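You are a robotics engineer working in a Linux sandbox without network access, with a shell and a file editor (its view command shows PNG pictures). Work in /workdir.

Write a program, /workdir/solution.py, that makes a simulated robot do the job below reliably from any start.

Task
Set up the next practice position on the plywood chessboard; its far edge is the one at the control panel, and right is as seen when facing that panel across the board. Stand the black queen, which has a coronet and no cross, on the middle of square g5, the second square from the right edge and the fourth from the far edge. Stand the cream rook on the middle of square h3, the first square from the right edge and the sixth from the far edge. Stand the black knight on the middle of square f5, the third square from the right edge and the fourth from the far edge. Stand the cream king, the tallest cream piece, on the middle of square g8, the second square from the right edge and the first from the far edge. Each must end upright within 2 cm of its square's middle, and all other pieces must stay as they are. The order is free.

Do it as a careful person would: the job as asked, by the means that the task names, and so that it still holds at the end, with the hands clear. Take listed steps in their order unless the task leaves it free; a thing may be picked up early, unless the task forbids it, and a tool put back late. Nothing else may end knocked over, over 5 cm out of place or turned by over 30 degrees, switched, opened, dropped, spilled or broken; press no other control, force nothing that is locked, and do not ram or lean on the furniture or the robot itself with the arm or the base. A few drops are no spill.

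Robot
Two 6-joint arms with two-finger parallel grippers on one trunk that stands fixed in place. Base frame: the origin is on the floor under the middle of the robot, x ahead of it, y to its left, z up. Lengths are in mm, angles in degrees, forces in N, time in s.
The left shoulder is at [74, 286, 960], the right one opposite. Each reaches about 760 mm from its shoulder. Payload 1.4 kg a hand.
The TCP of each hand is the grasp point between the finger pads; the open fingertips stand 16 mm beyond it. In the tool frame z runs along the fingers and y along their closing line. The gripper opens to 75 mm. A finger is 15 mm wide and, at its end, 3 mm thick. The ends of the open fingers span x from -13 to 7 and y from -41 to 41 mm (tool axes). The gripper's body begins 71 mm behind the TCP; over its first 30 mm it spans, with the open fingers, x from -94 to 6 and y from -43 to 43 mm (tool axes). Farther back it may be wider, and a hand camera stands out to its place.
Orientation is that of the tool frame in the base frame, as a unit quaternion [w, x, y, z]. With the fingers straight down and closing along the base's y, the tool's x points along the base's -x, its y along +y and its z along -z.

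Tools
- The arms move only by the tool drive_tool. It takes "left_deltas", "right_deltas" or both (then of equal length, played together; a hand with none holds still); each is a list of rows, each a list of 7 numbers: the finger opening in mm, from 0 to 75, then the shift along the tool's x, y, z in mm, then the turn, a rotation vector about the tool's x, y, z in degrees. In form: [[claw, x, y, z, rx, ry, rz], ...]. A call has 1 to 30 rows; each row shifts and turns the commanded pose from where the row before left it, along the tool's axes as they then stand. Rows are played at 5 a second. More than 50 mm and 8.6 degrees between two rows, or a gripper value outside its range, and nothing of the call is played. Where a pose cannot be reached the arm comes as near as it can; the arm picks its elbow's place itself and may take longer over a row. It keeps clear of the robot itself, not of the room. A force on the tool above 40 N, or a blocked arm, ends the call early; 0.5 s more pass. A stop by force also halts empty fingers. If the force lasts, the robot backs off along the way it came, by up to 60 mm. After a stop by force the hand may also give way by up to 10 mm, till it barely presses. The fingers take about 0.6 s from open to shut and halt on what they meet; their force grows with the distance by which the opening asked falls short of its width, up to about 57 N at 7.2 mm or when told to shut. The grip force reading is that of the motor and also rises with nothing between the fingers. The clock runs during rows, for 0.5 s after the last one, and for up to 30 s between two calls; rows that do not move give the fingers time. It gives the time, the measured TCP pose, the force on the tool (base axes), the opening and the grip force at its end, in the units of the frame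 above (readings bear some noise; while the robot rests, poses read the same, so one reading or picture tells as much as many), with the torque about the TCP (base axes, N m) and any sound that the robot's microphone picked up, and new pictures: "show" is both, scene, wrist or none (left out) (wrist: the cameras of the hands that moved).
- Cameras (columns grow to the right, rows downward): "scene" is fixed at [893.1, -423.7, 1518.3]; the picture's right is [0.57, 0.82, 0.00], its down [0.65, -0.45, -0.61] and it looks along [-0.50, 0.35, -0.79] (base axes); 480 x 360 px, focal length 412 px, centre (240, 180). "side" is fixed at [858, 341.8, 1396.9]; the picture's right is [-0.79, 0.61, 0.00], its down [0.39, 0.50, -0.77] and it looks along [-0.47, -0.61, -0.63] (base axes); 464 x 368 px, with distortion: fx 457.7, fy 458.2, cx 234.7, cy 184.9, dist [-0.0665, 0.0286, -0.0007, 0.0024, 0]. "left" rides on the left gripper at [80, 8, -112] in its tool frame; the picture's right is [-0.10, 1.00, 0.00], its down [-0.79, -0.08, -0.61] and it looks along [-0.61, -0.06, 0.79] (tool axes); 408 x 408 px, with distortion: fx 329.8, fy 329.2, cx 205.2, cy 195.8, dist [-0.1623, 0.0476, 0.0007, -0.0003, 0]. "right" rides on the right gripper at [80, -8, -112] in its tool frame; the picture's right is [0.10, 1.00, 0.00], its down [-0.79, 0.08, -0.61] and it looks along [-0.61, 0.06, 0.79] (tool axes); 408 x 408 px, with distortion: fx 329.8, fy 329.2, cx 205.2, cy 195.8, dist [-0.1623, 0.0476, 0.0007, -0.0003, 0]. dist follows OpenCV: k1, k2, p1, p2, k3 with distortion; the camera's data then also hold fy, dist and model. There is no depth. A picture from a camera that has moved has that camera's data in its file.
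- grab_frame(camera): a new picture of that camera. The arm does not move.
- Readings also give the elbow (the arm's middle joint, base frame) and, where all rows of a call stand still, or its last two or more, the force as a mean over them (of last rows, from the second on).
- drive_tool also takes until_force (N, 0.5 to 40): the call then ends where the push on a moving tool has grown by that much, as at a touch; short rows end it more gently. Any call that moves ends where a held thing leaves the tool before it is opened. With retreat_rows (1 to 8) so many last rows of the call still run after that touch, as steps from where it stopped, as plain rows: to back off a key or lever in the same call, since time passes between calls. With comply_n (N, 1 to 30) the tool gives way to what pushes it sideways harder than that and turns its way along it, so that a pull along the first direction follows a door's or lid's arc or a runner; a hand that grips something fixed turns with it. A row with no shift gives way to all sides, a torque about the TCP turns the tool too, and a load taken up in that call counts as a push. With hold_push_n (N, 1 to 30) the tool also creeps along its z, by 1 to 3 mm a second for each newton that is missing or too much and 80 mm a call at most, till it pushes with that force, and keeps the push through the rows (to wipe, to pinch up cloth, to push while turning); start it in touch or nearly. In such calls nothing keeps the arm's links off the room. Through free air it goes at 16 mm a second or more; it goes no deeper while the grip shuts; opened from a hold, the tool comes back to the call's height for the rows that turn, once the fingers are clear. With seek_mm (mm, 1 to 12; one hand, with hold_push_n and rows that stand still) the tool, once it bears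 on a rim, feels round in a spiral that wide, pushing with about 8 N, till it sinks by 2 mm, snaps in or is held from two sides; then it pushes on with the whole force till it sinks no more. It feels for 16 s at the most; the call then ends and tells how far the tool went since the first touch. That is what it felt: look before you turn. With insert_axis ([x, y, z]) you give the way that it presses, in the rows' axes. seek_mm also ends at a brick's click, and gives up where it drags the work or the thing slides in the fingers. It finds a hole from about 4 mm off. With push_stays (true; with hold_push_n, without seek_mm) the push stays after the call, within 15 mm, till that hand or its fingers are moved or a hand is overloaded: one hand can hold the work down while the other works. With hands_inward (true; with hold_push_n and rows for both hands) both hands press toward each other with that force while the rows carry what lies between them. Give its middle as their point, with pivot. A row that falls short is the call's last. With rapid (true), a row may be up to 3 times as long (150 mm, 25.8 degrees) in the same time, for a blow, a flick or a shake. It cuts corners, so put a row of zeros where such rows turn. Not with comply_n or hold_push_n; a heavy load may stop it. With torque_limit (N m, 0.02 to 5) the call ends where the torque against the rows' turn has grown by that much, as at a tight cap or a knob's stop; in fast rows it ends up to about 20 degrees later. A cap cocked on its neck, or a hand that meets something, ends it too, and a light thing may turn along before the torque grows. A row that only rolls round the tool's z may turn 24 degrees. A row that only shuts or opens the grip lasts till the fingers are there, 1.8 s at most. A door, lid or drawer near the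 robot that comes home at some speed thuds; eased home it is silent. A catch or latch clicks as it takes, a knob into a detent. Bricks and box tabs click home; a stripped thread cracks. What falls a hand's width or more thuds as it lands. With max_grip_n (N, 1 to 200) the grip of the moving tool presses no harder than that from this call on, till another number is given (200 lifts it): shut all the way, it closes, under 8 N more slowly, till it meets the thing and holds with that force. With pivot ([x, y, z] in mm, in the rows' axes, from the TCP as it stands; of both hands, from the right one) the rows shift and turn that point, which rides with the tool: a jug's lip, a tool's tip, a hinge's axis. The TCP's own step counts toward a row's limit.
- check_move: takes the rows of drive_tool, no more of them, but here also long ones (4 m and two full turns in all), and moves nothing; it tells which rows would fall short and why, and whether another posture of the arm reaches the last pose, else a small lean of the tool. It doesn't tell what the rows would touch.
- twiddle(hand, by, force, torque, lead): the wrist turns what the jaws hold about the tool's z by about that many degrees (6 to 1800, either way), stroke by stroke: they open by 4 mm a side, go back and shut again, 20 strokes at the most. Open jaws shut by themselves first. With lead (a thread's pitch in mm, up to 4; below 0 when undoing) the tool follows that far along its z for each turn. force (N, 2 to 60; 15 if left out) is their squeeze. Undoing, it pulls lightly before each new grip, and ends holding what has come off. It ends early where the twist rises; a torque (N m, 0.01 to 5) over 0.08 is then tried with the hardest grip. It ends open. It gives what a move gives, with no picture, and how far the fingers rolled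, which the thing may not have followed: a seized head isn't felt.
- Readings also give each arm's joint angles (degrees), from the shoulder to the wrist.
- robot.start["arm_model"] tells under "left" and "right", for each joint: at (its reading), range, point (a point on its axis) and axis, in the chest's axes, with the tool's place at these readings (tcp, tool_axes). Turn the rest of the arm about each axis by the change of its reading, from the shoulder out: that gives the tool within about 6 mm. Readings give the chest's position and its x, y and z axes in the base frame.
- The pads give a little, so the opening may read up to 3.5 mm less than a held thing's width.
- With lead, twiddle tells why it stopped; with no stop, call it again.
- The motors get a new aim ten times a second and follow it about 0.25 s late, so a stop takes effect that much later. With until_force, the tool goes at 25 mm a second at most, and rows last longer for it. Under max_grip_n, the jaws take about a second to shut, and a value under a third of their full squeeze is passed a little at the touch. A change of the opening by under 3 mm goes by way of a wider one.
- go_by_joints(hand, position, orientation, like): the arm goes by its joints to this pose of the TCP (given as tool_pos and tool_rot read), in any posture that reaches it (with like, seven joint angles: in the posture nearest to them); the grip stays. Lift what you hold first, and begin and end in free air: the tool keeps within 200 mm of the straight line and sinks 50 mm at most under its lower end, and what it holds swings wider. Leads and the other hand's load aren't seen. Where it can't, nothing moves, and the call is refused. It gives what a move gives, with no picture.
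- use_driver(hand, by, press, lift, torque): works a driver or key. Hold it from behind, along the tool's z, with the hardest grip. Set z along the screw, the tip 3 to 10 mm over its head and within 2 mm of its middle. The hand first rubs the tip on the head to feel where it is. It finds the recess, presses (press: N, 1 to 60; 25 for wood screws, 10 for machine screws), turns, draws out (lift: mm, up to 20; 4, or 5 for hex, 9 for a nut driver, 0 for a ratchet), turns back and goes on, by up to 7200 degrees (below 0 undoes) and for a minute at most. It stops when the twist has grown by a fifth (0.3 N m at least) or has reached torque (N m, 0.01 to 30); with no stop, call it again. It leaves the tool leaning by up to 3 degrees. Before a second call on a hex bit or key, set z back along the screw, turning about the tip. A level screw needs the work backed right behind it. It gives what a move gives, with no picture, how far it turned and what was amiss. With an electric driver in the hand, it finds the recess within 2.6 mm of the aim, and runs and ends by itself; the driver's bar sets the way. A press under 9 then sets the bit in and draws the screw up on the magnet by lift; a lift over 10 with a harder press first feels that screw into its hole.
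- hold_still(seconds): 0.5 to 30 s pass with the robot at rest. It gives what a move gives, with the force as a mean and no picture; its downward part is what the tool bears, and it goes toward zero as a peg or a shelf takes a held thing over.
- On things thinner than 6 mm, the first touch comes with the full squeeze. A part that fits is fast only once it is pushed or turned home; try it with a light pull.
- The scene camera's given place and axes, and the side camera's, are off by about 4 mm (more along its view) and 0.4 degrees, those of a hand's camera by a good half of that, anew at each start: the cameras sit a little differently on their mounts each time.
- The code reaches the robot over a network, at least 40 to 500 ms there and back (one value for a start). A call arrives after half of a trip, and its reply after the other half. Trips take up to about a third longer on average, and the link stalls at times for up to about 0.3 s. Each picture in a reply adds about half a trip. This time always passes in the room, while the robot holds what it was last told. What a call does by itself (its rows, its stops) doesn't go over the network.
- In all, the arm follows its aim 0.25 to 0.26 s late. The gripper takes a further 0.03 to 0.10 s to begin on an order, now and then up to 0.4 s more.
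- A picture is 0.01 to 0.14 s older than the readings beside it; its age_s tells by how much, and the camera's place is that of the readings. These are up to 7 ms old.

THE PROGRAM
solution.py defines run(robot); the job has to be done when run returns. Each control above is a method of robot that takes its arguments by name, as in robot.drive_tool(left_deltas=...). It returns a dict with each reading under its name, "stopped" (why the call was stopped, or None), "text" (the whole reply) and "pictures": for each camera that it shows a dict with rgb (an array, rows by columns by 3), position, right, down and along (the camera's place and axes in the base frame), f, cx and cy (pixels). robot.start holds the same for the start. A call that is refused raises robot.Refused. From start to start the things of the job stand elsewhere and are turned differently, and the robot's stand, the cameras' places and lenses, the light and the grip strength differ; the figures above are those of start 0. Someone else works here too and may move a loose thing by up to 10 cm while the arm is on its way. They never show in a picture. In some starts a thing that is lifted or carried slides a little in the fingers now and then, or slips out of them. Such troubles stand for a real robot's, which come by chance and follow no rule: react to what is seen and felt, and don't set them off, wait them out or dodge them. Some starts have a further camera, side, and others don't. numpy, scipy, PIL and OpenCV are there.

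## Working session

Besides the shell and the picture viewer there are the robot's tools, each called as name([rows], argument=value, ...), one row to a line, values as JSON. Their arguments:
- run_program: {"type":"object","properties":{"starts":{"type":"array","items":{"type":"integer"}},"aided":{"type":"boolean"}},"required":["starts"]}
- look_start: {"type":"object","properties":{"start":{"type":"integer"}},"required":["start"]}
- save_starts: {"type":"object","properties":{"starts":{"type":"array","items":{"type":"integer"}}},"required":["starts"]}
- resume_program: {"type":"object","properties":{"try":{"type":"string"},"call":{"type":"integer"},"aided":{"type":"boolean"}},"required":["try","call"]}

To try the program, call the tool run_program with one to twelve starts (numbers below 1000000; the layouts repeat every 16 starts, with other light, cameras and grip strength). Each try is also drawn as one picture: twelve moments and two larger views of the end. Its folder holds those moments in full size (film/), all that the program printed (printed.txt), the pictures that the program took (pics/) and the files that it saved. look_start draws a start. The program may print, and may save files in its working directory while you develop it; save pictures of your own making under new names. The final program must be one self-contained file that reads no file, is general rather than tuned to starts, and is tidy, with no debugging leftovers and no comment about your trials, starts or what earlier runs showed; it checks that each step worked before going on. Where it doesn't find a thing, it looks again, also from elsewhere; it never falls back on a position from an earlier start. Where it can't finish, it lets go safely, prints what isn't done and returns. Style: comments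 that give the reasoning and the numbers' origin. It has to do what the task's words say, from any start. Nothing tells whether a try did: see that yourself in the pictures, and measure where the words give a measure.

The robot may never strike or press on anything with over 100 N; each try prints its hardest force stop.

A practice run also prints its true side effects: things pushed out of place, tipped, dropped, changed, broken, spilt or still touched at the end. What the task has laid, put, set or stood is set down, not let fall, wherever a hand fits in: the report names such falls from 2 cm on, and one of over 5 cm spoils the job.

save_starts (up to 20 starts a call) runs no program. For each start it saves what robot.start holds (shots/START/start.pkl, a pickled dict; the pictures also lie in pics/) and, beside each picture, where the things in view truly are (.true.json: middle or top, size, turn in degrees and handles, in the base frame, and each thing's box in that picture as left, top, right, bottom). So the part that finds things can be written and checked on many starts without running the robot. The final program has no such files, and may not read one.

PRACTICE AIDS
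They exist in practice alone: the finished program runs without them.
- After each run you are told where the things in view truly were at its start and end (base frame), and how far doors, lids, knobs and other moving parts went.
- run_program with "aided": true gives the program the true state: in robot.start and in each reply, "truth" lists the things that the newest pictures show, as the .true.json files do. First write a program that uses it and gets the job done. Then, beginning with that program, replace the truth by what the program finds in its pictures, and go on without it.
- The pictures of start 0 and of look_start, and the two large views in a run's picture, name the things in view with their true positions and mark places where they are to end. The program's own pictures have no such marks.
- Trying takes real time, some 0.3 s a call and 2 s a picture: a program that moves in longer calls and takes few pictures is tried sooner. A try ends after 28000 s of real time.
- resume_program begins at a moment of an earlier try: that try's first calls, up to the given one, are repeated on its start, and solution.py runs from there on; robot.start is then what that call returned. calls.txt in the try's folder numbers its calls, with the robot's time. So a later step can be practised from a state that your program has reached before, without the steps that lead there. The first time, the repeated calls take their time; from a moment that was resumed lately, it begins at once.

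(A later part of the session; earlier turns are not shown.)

```bash
cd /workdir; export OMP_NUM_THREADS=1; for d in runs/025_*; do echo == $d; grep -n -E "PLAN black knight|arc |TROUBLE" $d/trace.txt | cut -c1-170; grep -A6 gripped $d/trace.txt | grep -E "confirm black knight" | cut -c1-200; grep -B1 gripped $d/trace.txt | grep -o " w [0-9.]*" | tr '\n' ' '; echo; done; python3 dev/t25.py 025
```

```text
== runs/025_start0
183: 122.8 PLAN black knight [-110.2   77.5    0. ] cost 14.7 tilt 51 h 50.0 yaw 0.0 -> 0.0 open 49.0 clear 12 13 n 52 lift 15
212: 147.8 arc n=0
268: 183.5 PLAN black knight [-104.7   77.1    0. ] cost 11.8 tilt 51 h 50.0 yaw 10.0 -> 0.0 open 43.0 clear 20 13 n 52 lift 15
436: 312.6 TROUBLE why=the cream rook is no longer where it was
 147.8 confirm black knight [-110.2   77.5    0. ] shift [9.  0.3 0. ] g 555 a 1005 b 146 TRUE [-106.   77.] z0.0 tilt 0 yaw 169.0
 215.6 confirm black knight [-104.7   77.1    0. ] shift [ 1.8 -1.7  0. ] g 709 a 931 b 85 TRUE [-107.   74.] z0.0 tilt 1 yaw -175.0
 217.4 confirm black knight [-104.7   77.1    0. ] shift [ 0.2 -2.   0. ] g 705 a 932 b 92 TRUE [-107.   74.] z0.0 tilt 1 yaw -175.0
 w 16.3  w 16.0  w 16.2  w 14.6  w 14.5  w 17.7  w 16.8  w 16.7  w 16.0 
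== runs/025_start10
180: 115.2 PLAN black knight [-117.6   74.9    0. ] cost 13.1 tilt 42 h 50.0 yaw 50.0 -> 0.0 open 51.0 clear 23 16 n 45 lift 15
209: 141.5 arc n=0
265: 174.8 PLAN black knight [-124.9   69.9    0. ] cost 8.5 tilt 39 h 50.0 yaw 50.0 -> 0.0 open 36.0 clear 22 17 n 43 lift 15
 141.5 confirm black knight [-117.6   74.9    0. ] shift [-7.3 -5.   0. ] g 443 a 1009 b 238 TRUE [-124.   72.] z0.0 tilt 0 yaw 63.0
 198.4 confirm black knight [-124.9   69.9    0. ] shift [-1.7  1.2  0. ] g 559 a 888 b 96 TRUE [-127.   72.] z0.0 tilt 0 yaw 59.0
 200.0 confirm black knight [-124.9   69.9    0. ] shift [-1.7  1.2  0. ] g 555 a 866 b 93 TRUE [-127.   72.] z0.0 tilt 0 yaw 59.0
 w 20.6  w 19.9  w 15.7  w 17.8  w 17.1  w 16.8  w 16.1  w 22.0  w 21.3 
== runs/025_start12
182: 120.1 PLAN black knight [-131.4   98.2    0. ] cost 15.0 tilt 48 h 50.0 yaw 70.0 -> 0.0 open 52.0 clear 25 16 n 31 lift 30
211: 144.5 arc n=0
268: 180.5 PLAN black knight [-133.3  106.4    0. ] cost 9.9 tilt 45 h 50.0 yaw 60.0 -> 0.0 open 41.0 clear 28 16 n 44 lift 15
 144.5 confirm black knight [-131.4   98.2    0. ] shift [-1.2 11.   0. ] g 339 a 907 b 255 TRUE [-133.  106.] z0.0 tilt 2 yaw 80.0
 206.5 confirm black knight [-133.3  106.4    0. ] shift [-0.3  0.3  0. ] g 727 a 867 b 35 TRUE [-134.  107.] z0.0 tilt 0 yaw 76.0
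 208.2 confirm black knight [-133.3  106.4    0. ] shift [-0.6  0.8  0. ] g 667 a 855 b 52 TRUE [-134.  108.] z0.0 tilt 1 yaw 71.0
 w 20.4  w 20.0  w 16.4  w 17.2  w 15.8  w 17.6  w 16.8  w 21.8  w 21.2 
== runs/025_start2
186: 117.0 PLAN black knight [-125.2  106.8    0. ] cost 15.2 tilt 42 h 50.0 yaw 30.0 -> 10.0 open 53.0 clear 22 15 n 47 lift 15
215: 138.8 arc n=9
274: 177.4 PLAN black knight [-127.4  107.     0. ] cost 12.2 tilt 42 h 50.0 yaw 30.0 -> 0.0 open 50.0 clear 20 17 n 49 lift 15
305: 204.8 arc n=0
363: 241.1 PLAN black knight [-123.9  107.7    0. ] cost 9.0 tilt 42 h 50.0 yaw 30.0 -> 0.0 open 38.0 clear 22 16 n 46 lift 15
 138.8 confirm black knight [-125.2  106.8    0. ] shift [-0.1 -0.9  0. ] g 653 a 1322 b 13 TRUE [-127.  107.] z0.0 tilt 0 yaw 134.0
 204.8 confirm black knight [-127.4  107.     0. ] shift [3.4 1.1 0. ] g 487 a 1050 b 88 TRUE [-126.  107.] z0.0 tilt 0 yaw -165.0
 268.0 confirm black knight [-123.9  107.7    0. ] shift [-0.1  0.5  0. ] g 569 a 915 b 20 TRUE [-126.  107.] z0.0 tilt 1 yaw -165.0
 269.7 confirm black knight [-123.9  107.7    0. ] shift [0.2 0.8 0. ] g 550 a 911 b 27 TRUE [-125.  107.] z0.0 tilt 1 yaw -164.0
 w 20.7  w 20.2  w 31.6  w 16.8  w 17.1  w 16.8  w 17.4  w 16.8  w 21.8  w 21.3 
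== runs/025_start26
186: 135.5 PLAN black knight [-116.9   74.7    0. ] cost 13.1 tilt 42 h 50.0 yaw 50.0 -> 10.0 open 51.0 clear 21 17 n 44 lift 15
215: 161.9 arc n=0
272: 199.9 PLAN black knight [-122.2   69.     0. ] cost 8.7 tilt 39 h 50.0 yaw 50.0 -> 0.0 open 36.0 clear 23 17 n 44 lift 15
 161.9 confirm black knight [-116.9   74.7    0. ] shift [-5.3 -5.   0. ] g 468 a 952 b 203 TRUE [-123.   70.] z0.0 tilt 0 yaw 63.0
 227.1 confirm black knight [-122.2   69.     0. ] shift [ 2.8 -1.5  0. ] g 507 a 908 b 156 TRUE [-119.   69.] z0.0 tilt 1 yaw 60.0
 229.1 confirm black knight [-119.4   67.5    0. ] shift [0.6 0.9 0. ] g 665 a 906 b -3 TRUE [-119.   69.] z0.0 tilt 1 yaw 60.0
 w 20.7  w 20.0  w 15.4  w 16.1  w 15.6  w 16.7  w 16.3  w 21.6  w 21.1 
== runs/025_start28
180: 110.6 PLAN black knight [-131.2   98.     0. ] cost 14.4 tilt 48 h 50.0 yaw 70.0 -> 0.0 open 52.0 clear 25 15 n 29 lift 15
211: 137.1 arc n=0
267: 169.6 PLAN black knight [-127.4  104.9    0. ] cost 10.0 tilt 42 h 50.0 yaw 50.0 -> 0.0 open 43.0 clear 29 16 n 45 lift 15
314: 203.4 TROUBLE why=the move was cut short: stopped in row 7 (right hand): the held thing left the tool; the commanded pose is now the measured one
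370: 236.1 PLAN black knight [-149.4   86.2    0. ] cost 8.4 tilt 39 h 50.0 yaw 50.0 -> 0.0 open 36.0 clear 29 15 n 42 lift 15
531: 344.7 TROUBLE why=the cream rook is no longer where it was
 137.1 confirm black knight [-131.2   98.     0. ] shift [4.5 9.  0. ] g 366 a 994 b 250 TRUE [-127.  106.] z0.0 tilt 0 yaw 73.0
 194.5 confirm black knight [-127.4  104.9    0. ] shift [1.7 2.3 0. ] g 645 a 943 b 83 TRUE [-125.  107.] z0.0 tilt 2 yaw 54.0
 196.0 confirm black knight [-127.4  104.9    0. ] shift [1.7 2.3 0. ] g 655 a 942 b 79 TRUE [-125.  107.] z0.0 tilt 2 yaw 54.0
 267.4 confirm black knight [-149.4   86.2    0. ] shift [2.8 1.1 0. ] g 680 a 862 b 84 TRUE [-146.   88.] z0.0 tilt 1 yaw 51.0
 268.9 confirm black knight [-149.4   86.2    0. ] shift [2.8 1.1 0. ] g 665 a 839 b 82 TRUE [-146.   88.] z0.0 tilt 1 yaw 51.0
 w 20.7  w 19.9  w 14.3  w 14.8  w 14.6  w 15.7  w 15.1  w 17.4  w 16.8  w 21.8  w 21.3 
== runs/025_start32
183: 118.5 PLAN black knight [-110.2   77.5    0. ] cost 14.8 tilt 51 h 55.0 yaw 0.0 -> 0.0 open 46.0 clear 12 15 n 51 lift 15
213: 147.0 arc n=0
270: 181.2 PLAN black knight [-110.5   80.5    0. ] cost 10.5 tilt 48 h 50.0 yaw 20.0 -> 0.0 open 37.0 clear 22 12 n 47 lift 15
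 147.0 confirm black knight [-110.2   77.5    0. ] shift [-0.1  2.3  0. ] g 639 a 1031 b 157 TRUE [-113.   79.] z0.0 tilt 1 yaw -175.0
 210.4 confirm black knight [-110.5   80.5    0. ] shift [0. 0. 0.] g 702 a 887 b -0 TRUE [-113.   78.] z0.0 tilt 2 yaw -165.0
 212.1 confirm black knight [-110.5   80.5    0. ] shift [ 0.3 -0.3  0. ] g 706 a 881 b 2 TRUE [-113.   78.] z0.0 tilt 2 yaw -165.0
 w 20.7  w 19.9  w 15.6  w 15.8  w 15.2  w 16.5  w 16.1  w 16.5  w 16.0 
== runs/025_start44
178: 108.9 PLAN black knight [-132.1   97.6    0. ] cost 13.8 tilt 48 h 50.0 yaw 70.0 -> 0.0 open 52.0 clear 26 15 n 30 lift 15
211: 137.7 arc n=0
267: 171.4 PLAN black knight [-130.4  104.5    0. ] cost 9.6 tilt 45 h 50.0 yaw 60.0 -> 0.0 open 39.0 clear 30 14 n 43 lift 15
434: 278.2 TROUBLE why=the cream rook is no longer where it was
 137.7 confirm black knight [-132.1   97.6    0. ] shift [1.7 9.  0. ] g 402 a 1059 b 264 TRUE [-131.  106.] z0.0 tilt 1 yaw 73.0
 196.4 confirm black knight [-130.4  104.5    0. ] shift [-0.6  2.8  0. ] g 599 a 829 b 97 TRUE [-131.  108.] z0.0 tilt 1 yaw 65.0
 197.9 confirm black knight [-130.4  104.5    0. ] shift [-0.6  2.8  0. ] g 598 a 822 b 99 TRUE [-130.  108.] z0.0 tilt 1 yaw 65.0
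 w 20.3  w 19.9  w 13.6  w 15.7  w 15.4  w 17.5  w 16.8  w 21.7  w 21.3 
held -9 0.02 131 before 1.7 7.4 after 1.8 12.0 z -0.1 -0.1 worse>2: 3 better>2: 0 {'cream king': 16, 'cream rook': 49, 'black knight': 33, 'black queen': 33}
held 0.02 0.04 51 before 1.6 4.0 after 1.3 4.1 z -0.1 0.3 worse>2: 0 better>2: 0 {'black knight': 10, 'cream rook': 13, 'black queen': 5, 'cream king': 23}
held 0.04 0.06 18 before 2.3 3.9 after 1.9 4.4 z 0.1 0.4 worse>2: 0 better>2: 1 {'cream king': 4, 'cream rook': 2, 'black knight': 8, 'black queen': 4}
held 0.06 0.08 21 before 3.0 4.2 after 2.2 4.0 z 0.1 0.7 worse>2: 0 better>2: 4 {'black queen': 2, 'cream rook': 4, 'black knight': 9, 'cream king': 6}
held 0.08 0.1 16 before 3.1 4.1 after 2.2 3.7 z -0.0 0.5 worse>2: 0 better>2: 1 {'black queen': 3, 'cream rook': 1, 'black knight': 8, 'cream king': 4}
held 0.1 0.13 10 before 3.2 4.2 after 3.6 19.3 z -0.1 -2.4 worse>2: 1 better>2: 3 {'cream rook': 2, 'black knight': 7, 'cream king': 1}
held 0.13 0.2 5 before 2.8 6.1 after 1.7 3.0 z 0.1 0.5 worse>2: 0 better>2: 2 {'black knight': 3, 'cream king': 2}
held 0.2 9 5 before 7.9 16.5 after 3.3 6.9 z 6.3 0.2 worse>2: 0 better>2: 2 {'black knight': 4, 'black queen': 1}
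confirm -9 0.02 188 before 1.0 3.5 after 1.2 5.7 z 0.0 0.0 worse>2: 12 better>2: 0 {'cream king': 30, 'cream rook': 45, 'black knight': 76, 'black queen': 37}
confirm 0.02 0.04 25 before 1.2 2.2 after 2.6 8.0 z 0.0 0.0 worse>2: 6 better>2: 0 {'cream king': 14, 'cream rook': 2, 'black knight': 2, 'black queen': 7}
confirm 0.04 0.06 4 before 1.6 2.1 after 1.6 2.0 z 0.0 0.0 worse>2: 0 better>2: 0 {'black knight': 1, 'cream king': 3}
confirm 0.06 0.08 4 before 2.5 3.1 after 1.0 1.3 z 0.0 0.0 worse>2: 0 better>2: 0 {'cream rook': 2, 'black knight': 1, 'cream king': 1}
confirm 0.08 0.1 9 before 2.9 3.9 after 1.8 4.3 z 0.0 0.0 worse>2: 0 better>2: 4 {'black knight': 7, 'black queen': 2}
confirm 0.1 0.13 4 before 3.3 3.6 after 1.0 1.2 z 0.0 0.0 worse>2: 0 better>2: 2 {'black knight': 4}
confirm 0.13 0.2 5 before 3.3 4.2 after 2.2 4.9 z 0.0 0.0 worse>2: 0 better>2: 1 {'black knight': 3, 'black queen': 2}
confirm 0.2 9 5 before 8.0 9.0 after 1.7 3.2 z 0.0 0.0 worse>2: 0 better>2: 5 {'black knight': 5}

/025_start0  249.7  black knight b 35.0 a 297.0     err 3.0 -> 19.3  z 0.1 -> -19.0
/025_start0  249.7  black knight b -49.0 a 298.0     err 3.0 -> 12.0  z 0.0 -> 0.0
/025_start2  275.7  black knight b 488.0 a 770.0 ACC err 16.5 -> 6.9  z 15.2 -> -2.5
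/025_start2  279.2  black knight b 0.0 a 1109.0     err 7.0 -> 7.0  z -2.8 -> -2.8
/025_start2  288.1  black knight b 3.0 a 1127.0     err 7.4 -> 7.5  z -3.1 -> -3.4
/025_start2  291.6  black knight b 0.0 a 1127.0     err 7.2 -> 7.2  z -2.8 -> -2.8
/025_start2  295.2  black knight b 1.0 a 438.0     err 7.1 -> 7.1  z -2.8 -> -2.8
025_start28   75.5  black queen b 611.0 a 772.0 ACC err 15.6 -> 3.8  z 15.3 -> 2.2
```

```bash
cd /workdir; sed -n 296,325p runs/025_start28/trace.txt | cut -c1-220; echo; grep -n -E "held|gripped|play" runs/025_start28/trace.txt | awk '$2>66 && $2<82' | cut -c1-220; echo;  grep -E "held|gripped|play" runs/025_start2/trace.txt | awk '$1>266 && $1<310' | cut -c1-220
```

```text
 194.5 view #73
 194.5 confirm black knight [-127.4  104.9    0. ] shift [1.7 2.3 0. ] g 645 a 943 b 83 TRUE [-125.  107.] z0.0 tilt 2 yaw 54.0
 196.0   play -> [-130.5  101.3   50.7] el 52.3 lag [-0.1  1.1 -0.3  0.1 -0.1 -0.1] w 14.6 gf 14.2 F [-0.4, 0.0, 1.6]  
 196.0 gripped
 196.0 locate 21 [-0.  0. -0.] [ 0.1 -0.1 -0.2]
 196.0 view #74
 196.0 confirm black knight [-127.4  104.9    0. ] shift [1.7 2.3 0. ] g 655 a 942 b 79 TRUE [-125.  107.] z0.0 tilt 2 yaw 54.0
 197.3   play -> [-134.8  101.    58.5] el 50.6 lag [ 0.1 -0.9 -1.7  0.6  0.   0.1] w 14.6 gf 13.6 F [-0.8, 0.7, -3.2]  
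 197.3 followed miss=[ 3.5 -0.   7.6] dq=[-0.1 -0.1 -1.1  0.2 -0.3 -0.3] sag=[0.01, 0.05, -0.32, 0.01, -0.04, -0.03]
 198.5   play -> [-131.3   99.1   66.8] el 48.7 lag [-0.1 -1.1  0.2 -0.7 -0.5 -0.3] w 14.6 gf 13.5 F [-10.5, -2.5, -2.1]  
 198.5 settled by=[-0.2 -0.1 -1.1  0.4 -0.3 -0.3] miss=[ 0.1  1.8 -0.8]
 198.5 swing 2.1
 199.8 locate 23 [0. 0. 0.] [-0.1 -0.  -0.7]
 199.8 view #75
 199.8 view #76
 199.8 view #77
 199.8 held black knight [-128.5  103.3   17.4] shift [ 0.5 -0.4  2. ] g 584 a 911 b 40 TRUE [-126.  106.] z17.0 tilt 2 yaw 54.0
 203.4   play -> [-169.1   64.8   65.3] el 68.3 lag [-0.3 -0.8 -0.2 -0.3 -0.3 -0.3] w 0.0 gf 0.0 F [0.1, -0.2, -0.9] stopped in row 7 (right hand): the held thing left the tool; the commanded pose is now the measured one
 203.4 TROUBLE why=the move was cut short: stopped in row 7 (right hand): the held thing left the tool; the commanded pose is now the measured one
 205.0   play -> [-169.    64.6   65.3] el 68.3 lag [0. 0. 0. 0. 0. 0.] w 42.6 gf 0.0 F [-2.7, -0.2, 0.4]  
 206.8   play -> [-169.4   65.2  124.7] el 59.1 lag [ 0.1 -0.6 -1.3  0.8 -0.  -0. ] w 42.6 gf 0.0 F [-0.4, 0.1, -2.1]  
 206.8 followed miss=[ 0.4 -0.6 -0.2] dq=[ 0.1  0.3 -0.6  0.5  0.3  0.2] sag=[0.02, 0.08, -0.37, 0.06, -0.01, -0.01]
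 209.8   play -> [-246.3 -156.1  177.9] el 48.1 lag [-0.1  0.1  0.5  0.1  0.3  0.5] w 74.5 gf 0.1 F [2.7, 0.0, 1.5]  
 209.8 followed miss=[-3.1  0.4  2.1] dq=[ 0.  -0.9  1.2 -0.3  0.   0.1] sag=[0.02, 0.03, -0.32, 0.02, -0.01, 0.01]
 210.6 locate 56 [0. 0. 0.] [ 0.1 -0.1 -0.2]
 210.6 view #78
 213.1   play -> [-193.3 -120.6  132.8] el 47.9 lag [ 0.3  0.6 -0.6  0.1  0.5  0.7] w 74.5 gf 0.0 F [-10.3, -2.1, -2.9]  
 213.1 followed miss=[-2.   0.4  2.2] dq=[ 0.1 -0.3  0.1  0.4  0.1  0.3] sag=[0.03, 0.0, -0.31, 0.07, 0.01, 0.04]
 213.1 locate 39 [-0.  -0.1 -0.1] [ 0.2  0.2 -0.3]
 213.1 view #79

87:  66.4   play -> [-37.8 -16.7  57.7] el 53.9 lag [ 0.1 -1.3 -0.6  0.1  0.5  0.4] w 19.9 gf 23.4 F [0.3, 0.6, -3.4]  
89:  67.6   play -> [-36.6 -14.   64.7] el 53.0 lag [ 0.2 -1.2 -0.4  0.1  0.4  0.1] w 19.9 gf 22.7 F [-0.8, -1.7, -3.1]  
95:  67.6 held black queen [-38.1 -15.2  16.7] shift [-0.   0.3  0.9] g 577 a 726 b 27 TRUE [-37. -15.] z17.0 tilt 0 yaw -90.0
96:  69.9   play -> [-72.  -29.4  62.9] el 73.0 lag [-0.1 -1.2  0.6 -0.9 -0.3 -0.1] w 19.9 gf 22.8 F [11.0, 2.5, -1.6]  
102:  69.9 held black queen [-73.6 -28.4  14.4] shift [-0.1  0.6  0.9] g 635 a 752 b 22 TRUE [-73. -28.] z15.0 tilt 0 yaw -87.0
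103:  72.4   play -> [-105.7  -30.1   63.2] el 83.0 lag [-0.2  1.1 -1.1  0.3 -0.6 -0.4] w 19.9 gf 22.6 F [-10.5, -0.5, 1.4]  
109:  72.4 held black queen [-105.4  -30.    17.2] shift [-0.3  0.5  0.9] g 637 a 768 b 37 TRUE [-105.  -29.] z17.0 tilt 1 yaw -70.0
110:  75.5   play -> [-133.9  -27.4   62.9] el 88.9 lag [ 0.4 -1.1  0.4 -0.5  0.2 -0. ] w 17.4 gf 23.3 F [5.6, -0.5, -1.6]  
116:  75.5 held black queen [-133.4  -30.    15.3] shift [ -0.1   0.1 -13.1] g 229 a 772 b 611 TRUE [-131.  -28.] z0.0 tilt 1 yaw -69.0
117:  77.2   play -> [-137.7  -25.6   67.1] el 89.2 lag [ 0.2 -1.   0.1 -0.2 -0.2 -0.3] w 17.4 gf 23.2 F [7.7, 0.4, -1.8]  
119:  78.4   play -> [-135.5  -25.3   61.3] el 89.8 lag [ 0.1  1.3  0.2 -0.2 -0.3 -0.1] w 17.4 gf 22.9 F [-1.1, -1.2, 2.5]  
123:  78.4 held black queen [-134.9  -25.9    2.1] shift [-0.2  0.2 -0.6] g 864 a 918 b 15 TRUE [-133.  -24.] z0.0 tilt 1 yaw -68.0
124:  78.4 held black queen [-134.9  -25.9    0. ] shift [1.6 1.6 0. ] g 812 a 959 b 50 TRUE [-133.  -24.] z0.0 tilt 1 yaw -68.0
125:  80.1   play -> [-136.1  -25.4   57.5] el 89.8 lag [ 0.1  0.9  0.2 -0.2 -0.3  0.1] w 41.4 gf 0.0 F [-1.1, -0.1, 2.3]  

 268.0   play -> [-129.9  106.2   46.7] el 59.2 lag [-0.2  0.8 -0.4  0.3 -0.2 -0.3] w 17.1 gf 7.1 F [-3.6, -0.7, 0.4]  
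 268.0 gripped
 269.7   play -> [-129.5  106.4   46.9] el 59.2 lag [-0.2  0.8 -0.4  0.4 -0.2 -0.3] w 16.8 gf 13.7 F [-0.2, -0.1, 1.3]  
 269.7 gripped
 271.2   play -> [-131.   103.3   55. ] el 57.6 lag [-0.2 -1.3 -0.9  0.3  0.3 -0.3] w 16.5 gf 14.3 F [-1.7, -1.0, -2.8]  
 272.4   play -> [-128.7  105.5   65.3] el 56.3 lag [-0.  -1.  -0.2 -0.2  0.2 -0.1] w 16.5 gf 13.4 F [-0.5, -1.2, -3.5]  
 272.4 held black knight [-123.8  106.6   17.4] shift [-0.5  1.   0.6] g 403 a 872 b 25 TRUE [-125.  106.] z17.0 tilt 2 yaw -164.0
 275.7   play -> [-150.8   84.4   63.6] el 58.2 lag [-0.3 -0.9  0.4 -0.3 -0.4 -0.3] w 12.6 gf 1.5 F [15.0, 4.6, 0.1]  
 275.7 held black knight [-146.6   88.5   15.2] shift [  0.1  -0.1 -17.7] g 233 a 770 b 488 TRUE [-150.   83.] z0.0 tilt 1 yaw -122.0
 279.2   play -> [-186.1   29.5   79.8] el 77.6 lag [-0.  -1.1  0.4 -0.5 -0.1 -0.3] w 12.3 gf 16.8 F [8.2, 1.0, -0.1]  
 279.2 held black knight [-182.5   34.4   15.2] shift [0. 0. 0.] g 757 a 1109 b 0 TRUE [-186.   29.] z18.0 tilt 1 yaw -122.0
 282.2   play -> [-188.9  -15.5   80.2] el 81.1 lag [-0.2 -0.7 -0.1  0.5 -0.5 -0.2] w 12.3 gf 16.0 F [5.5, 1.1, -1.5]  
 282.2 held black knight [-184.8  -11.7   15.7] shift [ 0.3 -0.2 -0.6] g 889 a 1124 b 10 TRUE [-188.  -17.] z18.0 tilt 1 yaw -122.0
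 285.2   play -> [-166.6  -69.2   77.1] el 70.8 lag [-0.   0.4 -0.2 -0.3 -0.4  0. ] w 12.3 gf 16.8 F [-7.8, 1.3, -0.1]  
 285.2 held black knight [-163.   -65.1   13.4] shift [ 0.3 -0.2 -0.3] g 500 a 1127 b 3 TRUE [-166.  -70.] z16.0 tilt 0 yaw -122.0
 288.1   play -> [-129.9  -74.9   76.6] el 62.7 lag [-0.1  0.8 -1.1  0.8 -0.1 -0.3] w 12.3 gf 16.7 F [-7.4, -0.3, -0.3]  
 288.1 held black knight [-125.3  -73.2   12.9] shift [-0.  -0.  -0.3] g 791 a 1127 b 3 TRUE [-130.  -78.] z16.0 tilt 0 yaw -133.0
 291.6   play -> [-86.  -44.1  79.2] el 46.6 lag [ 0.   1.  -1.   0.3  0.3  0.2] w 12.3 gf 16.4 F [-5.0, -0.9, -1.2]  
 291.6 held black knight [-80.6 -43.2  15.2] shift [0. 0. 0.] g 495 a 1127 b 0 TRUE [-86. -47.] z18.0 tilt 1 yaw -145.0
 295.2   play -> [-85.9 -25.3  79.5] el 53.0 lag [ 0.1  0.5 -0.   0.1  0.1  0.4] w 12.3 gf 16.4 F [-1.3, -1.1, 0.5]  
 295.2 held black knight [-80.5 -27.9  15.2] shift [-0.   0.3 -0. ] g 233 a 438 b 1 TRUE [-87. -28.] z18.0 tilt 1 yaw 179.0
 297.2   play -> [-85.5 -24.3  81.2] el 52.4 lag [ 0.2 -1.5  1.2 -0.9 -0.   0.4] w 12.3 gf 16.4 F [-6.4, -2.7, -2.2]  
 299.1   play -> [-85.5 -22.4  61.1] el 54.8 lag [ 0.1  0.5  0.9 -1.  -0.2  0.1] w 12.3 gf 16.4 F [-0.6, 0.0, 1.0]  
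 299.1 held black knight [-80.  -24.2  -2.7] shift [0.  0.6 0. ] g 131 a 201 b 4 TRUE [-86. -25.] z0.0 tilt 0 yaw 179.0
 299.1 held black knight [-80.  -24.2   0. ] shift [-3.3  0.6  0. ] g 100 a 185 b 26 TRUE [-86. -25.] z0.0 tilt 0 yaw 179.0
 301.0   play -> [-85.1 -21.8  61.2] el 54.9 lag [-0.   0.5  0.8 -0.8 -0.3  0.1] w 38.4 gf 0.0 F [0.1, 0.0, 1.8]  
 303.1   play -> [-85.6 -26.4 125.6] el 44.3 lag [-0.3 -0.4 -1.   1.   0.1 -0.2] w 38.4 gf 0.2 F [6.0, 1.6, 0.2]  
 305.4   play -> [-247.2 -158.2  182.8] el 47.4 lag [ 0.1 -2.2  2.1 -1.1 -0.4  0.2] w 75.0 gf 0.0 F [-3.9, 0.1, -4.0]  
 308.8   play -> [-194.7 -118.4  136.1] el 47.9 lag [ 0.1  0.4  0.3 -0.7  0.1  0. ] w 75.0 gf 0.1 F [-13.1, -2.3, -4.0]  
```

```bash
cd /workdir; export OMP_NUM_THREADS=1; cat > dev/slips.py <<'EOF'
import sys,glob,re,numpy as np
for d in sorted(sum([glob.glob('/workdir/runs/'+a+'*') for a in sys.argv[1:]],[])):
    try: T=open(d+'/trace.txt').read().splitlines()
    except: continue
    last=None; ev=[]; n=0
    for l in T:
        m=re.search(r'^\s*(\S+)\s+play -> \[([^\]]*)\].* w (\S+) gf (\S+)',l)
        if m:
            t,w,gf=float(m[1]),float(m[3]),float(m[4])
            if last and last[2]>10 and w<last[1]-1.2: ev.append('t%.0f w %.1f->%.1f gf %.0f'%(t,last[1],w,gf))
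            n+=gf>10
            last=(t,w,gf)
    print(d.split('/')[-1],n,ev)
EOF
python3 dev/slips.py 01 020 021 023 025
```

```text
010_start3 0 []
011_start0 0 []
011_start3 0 []
011_start5 0 []
013_start3 0 []
014_start3 0 []
015_start3 35 []
016_start0 40 []
016_start1 34 []
016_start2 35 []
016_start4 33 []
017_start6 37 []
017_start7 28 []
017_start8 27 []
017_start9 37 ['t83 w 16.7->13.9 gf 23']
018_start10 0 []
018_start11 0 []
018_start12 0 []
018_start13 0 []
018_start14 0 []
018_start15 0 []
018_start17 0 []
018_start18 0 []
018_start7 0 []
018_start8 0 []
019_start10 39 []
019_start12 37 []
019_start13 36 []
019_start14 38 ['t171 w 17.9->16.0 gf 24']
019_start15 39 []
019_start24 36 []
020_start11 46 ['t81 w 14.0->11.5 gf 20', 't85 w 11.5->0.0 gf 0']
020_start19 71 []
020_start22 60 []
021_start16 38 []
021_start20 36 []
021_start21 41 []
021_start25 37 []
021_start26 42 []
021_start27 38 []
021_start30 37 []
021_start40 41 []
023_start10 37 ['t86 w 16.4->13.3 gf 23']
023_start12 38 []
023_start2 41 []
023_start28 31 []
023_start32 46 []
023_start44 40 []
025_start0 38 []
025_start10 37 []
025_start12 38 []
025_start2 38 ['t276 w 16.5->12.6 gf 2']
025_start26 38 []
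025_start28 39 ['t76 w 19.9->17.4 gf 23', 't203 w 14.6->0.0 gf 0']
025_start32 40 []
025_start44 36 []
```

```bash
cd /workdir; f(){ echo == $1; grep -E "held|gripped|play|TROUBLE" runs/$1/trace.txt | awk -v a=$2 -v b=$3 '$1>a && $1<b' | sed -E 's/el [0-9.]+ lag \[[^]]*\]//' | cut -c1-170; }; f 017_start9 76 90; f 019_start14 165 176; f 020_start11 72 88; f 023_start10 79 92; cat runs/025_start28/calls.txt | sed -n 150,165p | cut -c1-200
```

```text
== 017_start9
  79.4 held black knight [-182.9   20.4   17.3] shift [-0.3  0.1 -0.9] g 669 a 764 b 20 TRUE [-184.   20.] z17.0 tilt 2 yaw 42.0
  82.6   play -> [-146.   -27.5   53.7]  w 13.9 gf 23.4 F [-6.1, -0.7, 0.4]  
  87.2 held black knight [-147.5  -28.8   17.5] shift [ 1.1 -0.8 -5.4] g 442 a 735 b 134 TRUE [-150.  -32.] z13.0 tilt 7 yaw 50.0
  89.7   play -> [-109.6  -30.    54.3]  w 13.9 gf 22.9 F [-13.2, -1.2, -1.3]  
  89.7 held black knight [-109.9  -33.9   12.5] shift [0.  0.  0.3] g 714 a 883 b 0 TRUE [-114.  -36.] z13.0 tilt 7 yaw 40.0
== 019_start14
 165.4   play -> [-120.3   98.1   34. ]  w 17.9 gf 23.4 F [-4.6, -2.6, 0.7]  
 165.4 gripped
 167.1   play -> [-120.1   97.4   53.3]  w 17.9 gf 23.5 F [2.4, 0.3, -2.4]  
 167.1 held black knight [-119.9   98.9   18.1] shift [ 0.3 -0.8 -2.3] g 457 a 792 b 55 TRUE [-126.   95.] z18.0 tilt 2 yaw -167.0
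 170.8   play -> [-144.7   72.6   52.2]  w 16.0 gf 24.5 F [-12.0, -1.8, -1.1]  
 172.1 held black knight [-144.1   75.9   20.5] shift [ 1.7 -1.1 -4.9] g 485 a 627 b 162 TRUE [-147.   67.] z20.0 tilt 0 yaw -122.0
 175.0   play -> [-183.2   31.    55.1]  w 15.9 gf 24.0 F [10.7, 2.3, -1.2]  
 175.0 held black knight [-181.2   32.5   15.4] shift [0. 0. 0.] g 681 a 759 b 0 TRUE [-186.   25.] z19.0 tilt 0 yaw -120.0
== 020_start11
  75.0   play -> [-123.7   86.2   37.2]  w 15.0 gf 5.9 F [-2.2, -1.0, 0.6]  
  76.2   play -> [-123.7   86.    37.1]  w 14.0 gf 20.9 F [-4.9, -2.3, 1.1]  
  76.2 gripped
  77.8   play -> [-126.7   85.9   50.6]  w 14.0 gf 20.7 F [0.3, -0.2, -2.1]  
  77.8 held black knight [-127.9   83.2   12. ] shift [-0.1  0.2 -2.9] g 475 a 743 b 65 TRUE [-134.   81.] z12.0 tilt 1 yaw -158.0
  80.8   play -> [-149.3   70.2   51. ]  w 11.5 gf 20.5 F [8.6, 1.7, -1.5]  
  80.8 held black knight [-149.9   69.3   12.3] shift [  0.7  -0.6 -10.9] g 426 a 638 b 264 TRUE [-154.   60.] z9.0 tilt 2 yaw -118.0
  84.7   play -> [-177.    33.    62.7]  w 0.0 gf 0.2 F [-1.0, -0.5, -0.4] stopped in row 7 (right hand): the held thing left the tool; the commanded pose is now the meas
  84.7 TROUBLE why=the move was cut short: stopped in row 7 (right hand): the held thing left the tool; the commanded pose is now the measured one
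  85.9   play -> [-177.    33.1   62.8]  w 0.0 gf 0.0 F [0.2, 0.9, -0.6]  
  85.9 TROUBLE why=the black knight has slipped out of the fingers
== 023_start10
  79.6   play -> [-119.6   72.2   37. ]  w 16.4 gf 24.9 F [-3.0, -0.6, 1.1]  
  79.6 gripped
  81.2   play -> [-124.5   69.9   46.8]  w 16.4 gf 23.8 F [-7.1, -2.4, -1.8]  
  82.4 held black knight [-121.9   71.    10. ] shift [-2.1  1.6 -8. ] g 404 a 747 b 192 TRUE [-128.   67.] z10.0 tilt 3 yaw 65.0
  85.5   play -> [-161.1   63.4   56.9]  w 13.3 gf 23.1 F [11.2, 4.2, -1.3]  
  85.5 held black knight [-161.5   66.    10.5] shift [-1.5  0.8 -2.9] g 623 a 898 b 88 TRUE [-167.   56.] z14.0 tilt 5 yaw 61.0
  88.6   play -> [-182.8   17.6   58.1]  w 13.3 gf 22.6 F [10.5, 3.5, -1.1]  
  88.6 held black knight [-183.1   20.6   12.6] shift [-1.3  0.7 -3.1] g 663 a 913 b 91 TRUE [-189.   11.] z16.0 tilt 5 yaw 61.0
  91.5   play -> [-160.5  -19.7   55.3]  w 13.3 gf 23.1 F [-11.1, 0.1, 0.5]  
  91.5 held black knight [-160.2  -16.8   11.7] shift [-1.   0.5 -2.9] g 462 a 927 b 84 TRUE [-166.  -26.] z15.0 tilt 5 yaw 61.0
150 200.2 s grab_frame
151 200.4 s grab_frame
152 203.4 s drive_tool
153 205.0 s drive_tool
154 206.8 s drive_tool
155 209.8 s drive_tool
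156 210.6 s go_by_joints
157 210.7 s grab_frame
158 213.1 s drive_tool
159 213.2 s grab_frame
160 214.7 s drive_tool
161 214.7 s grab_frame
162 216.7 s drive_tool
163 216.8 s grab_frame
164 219.9 s drive_tool
165 220.0 s grab_frame
```

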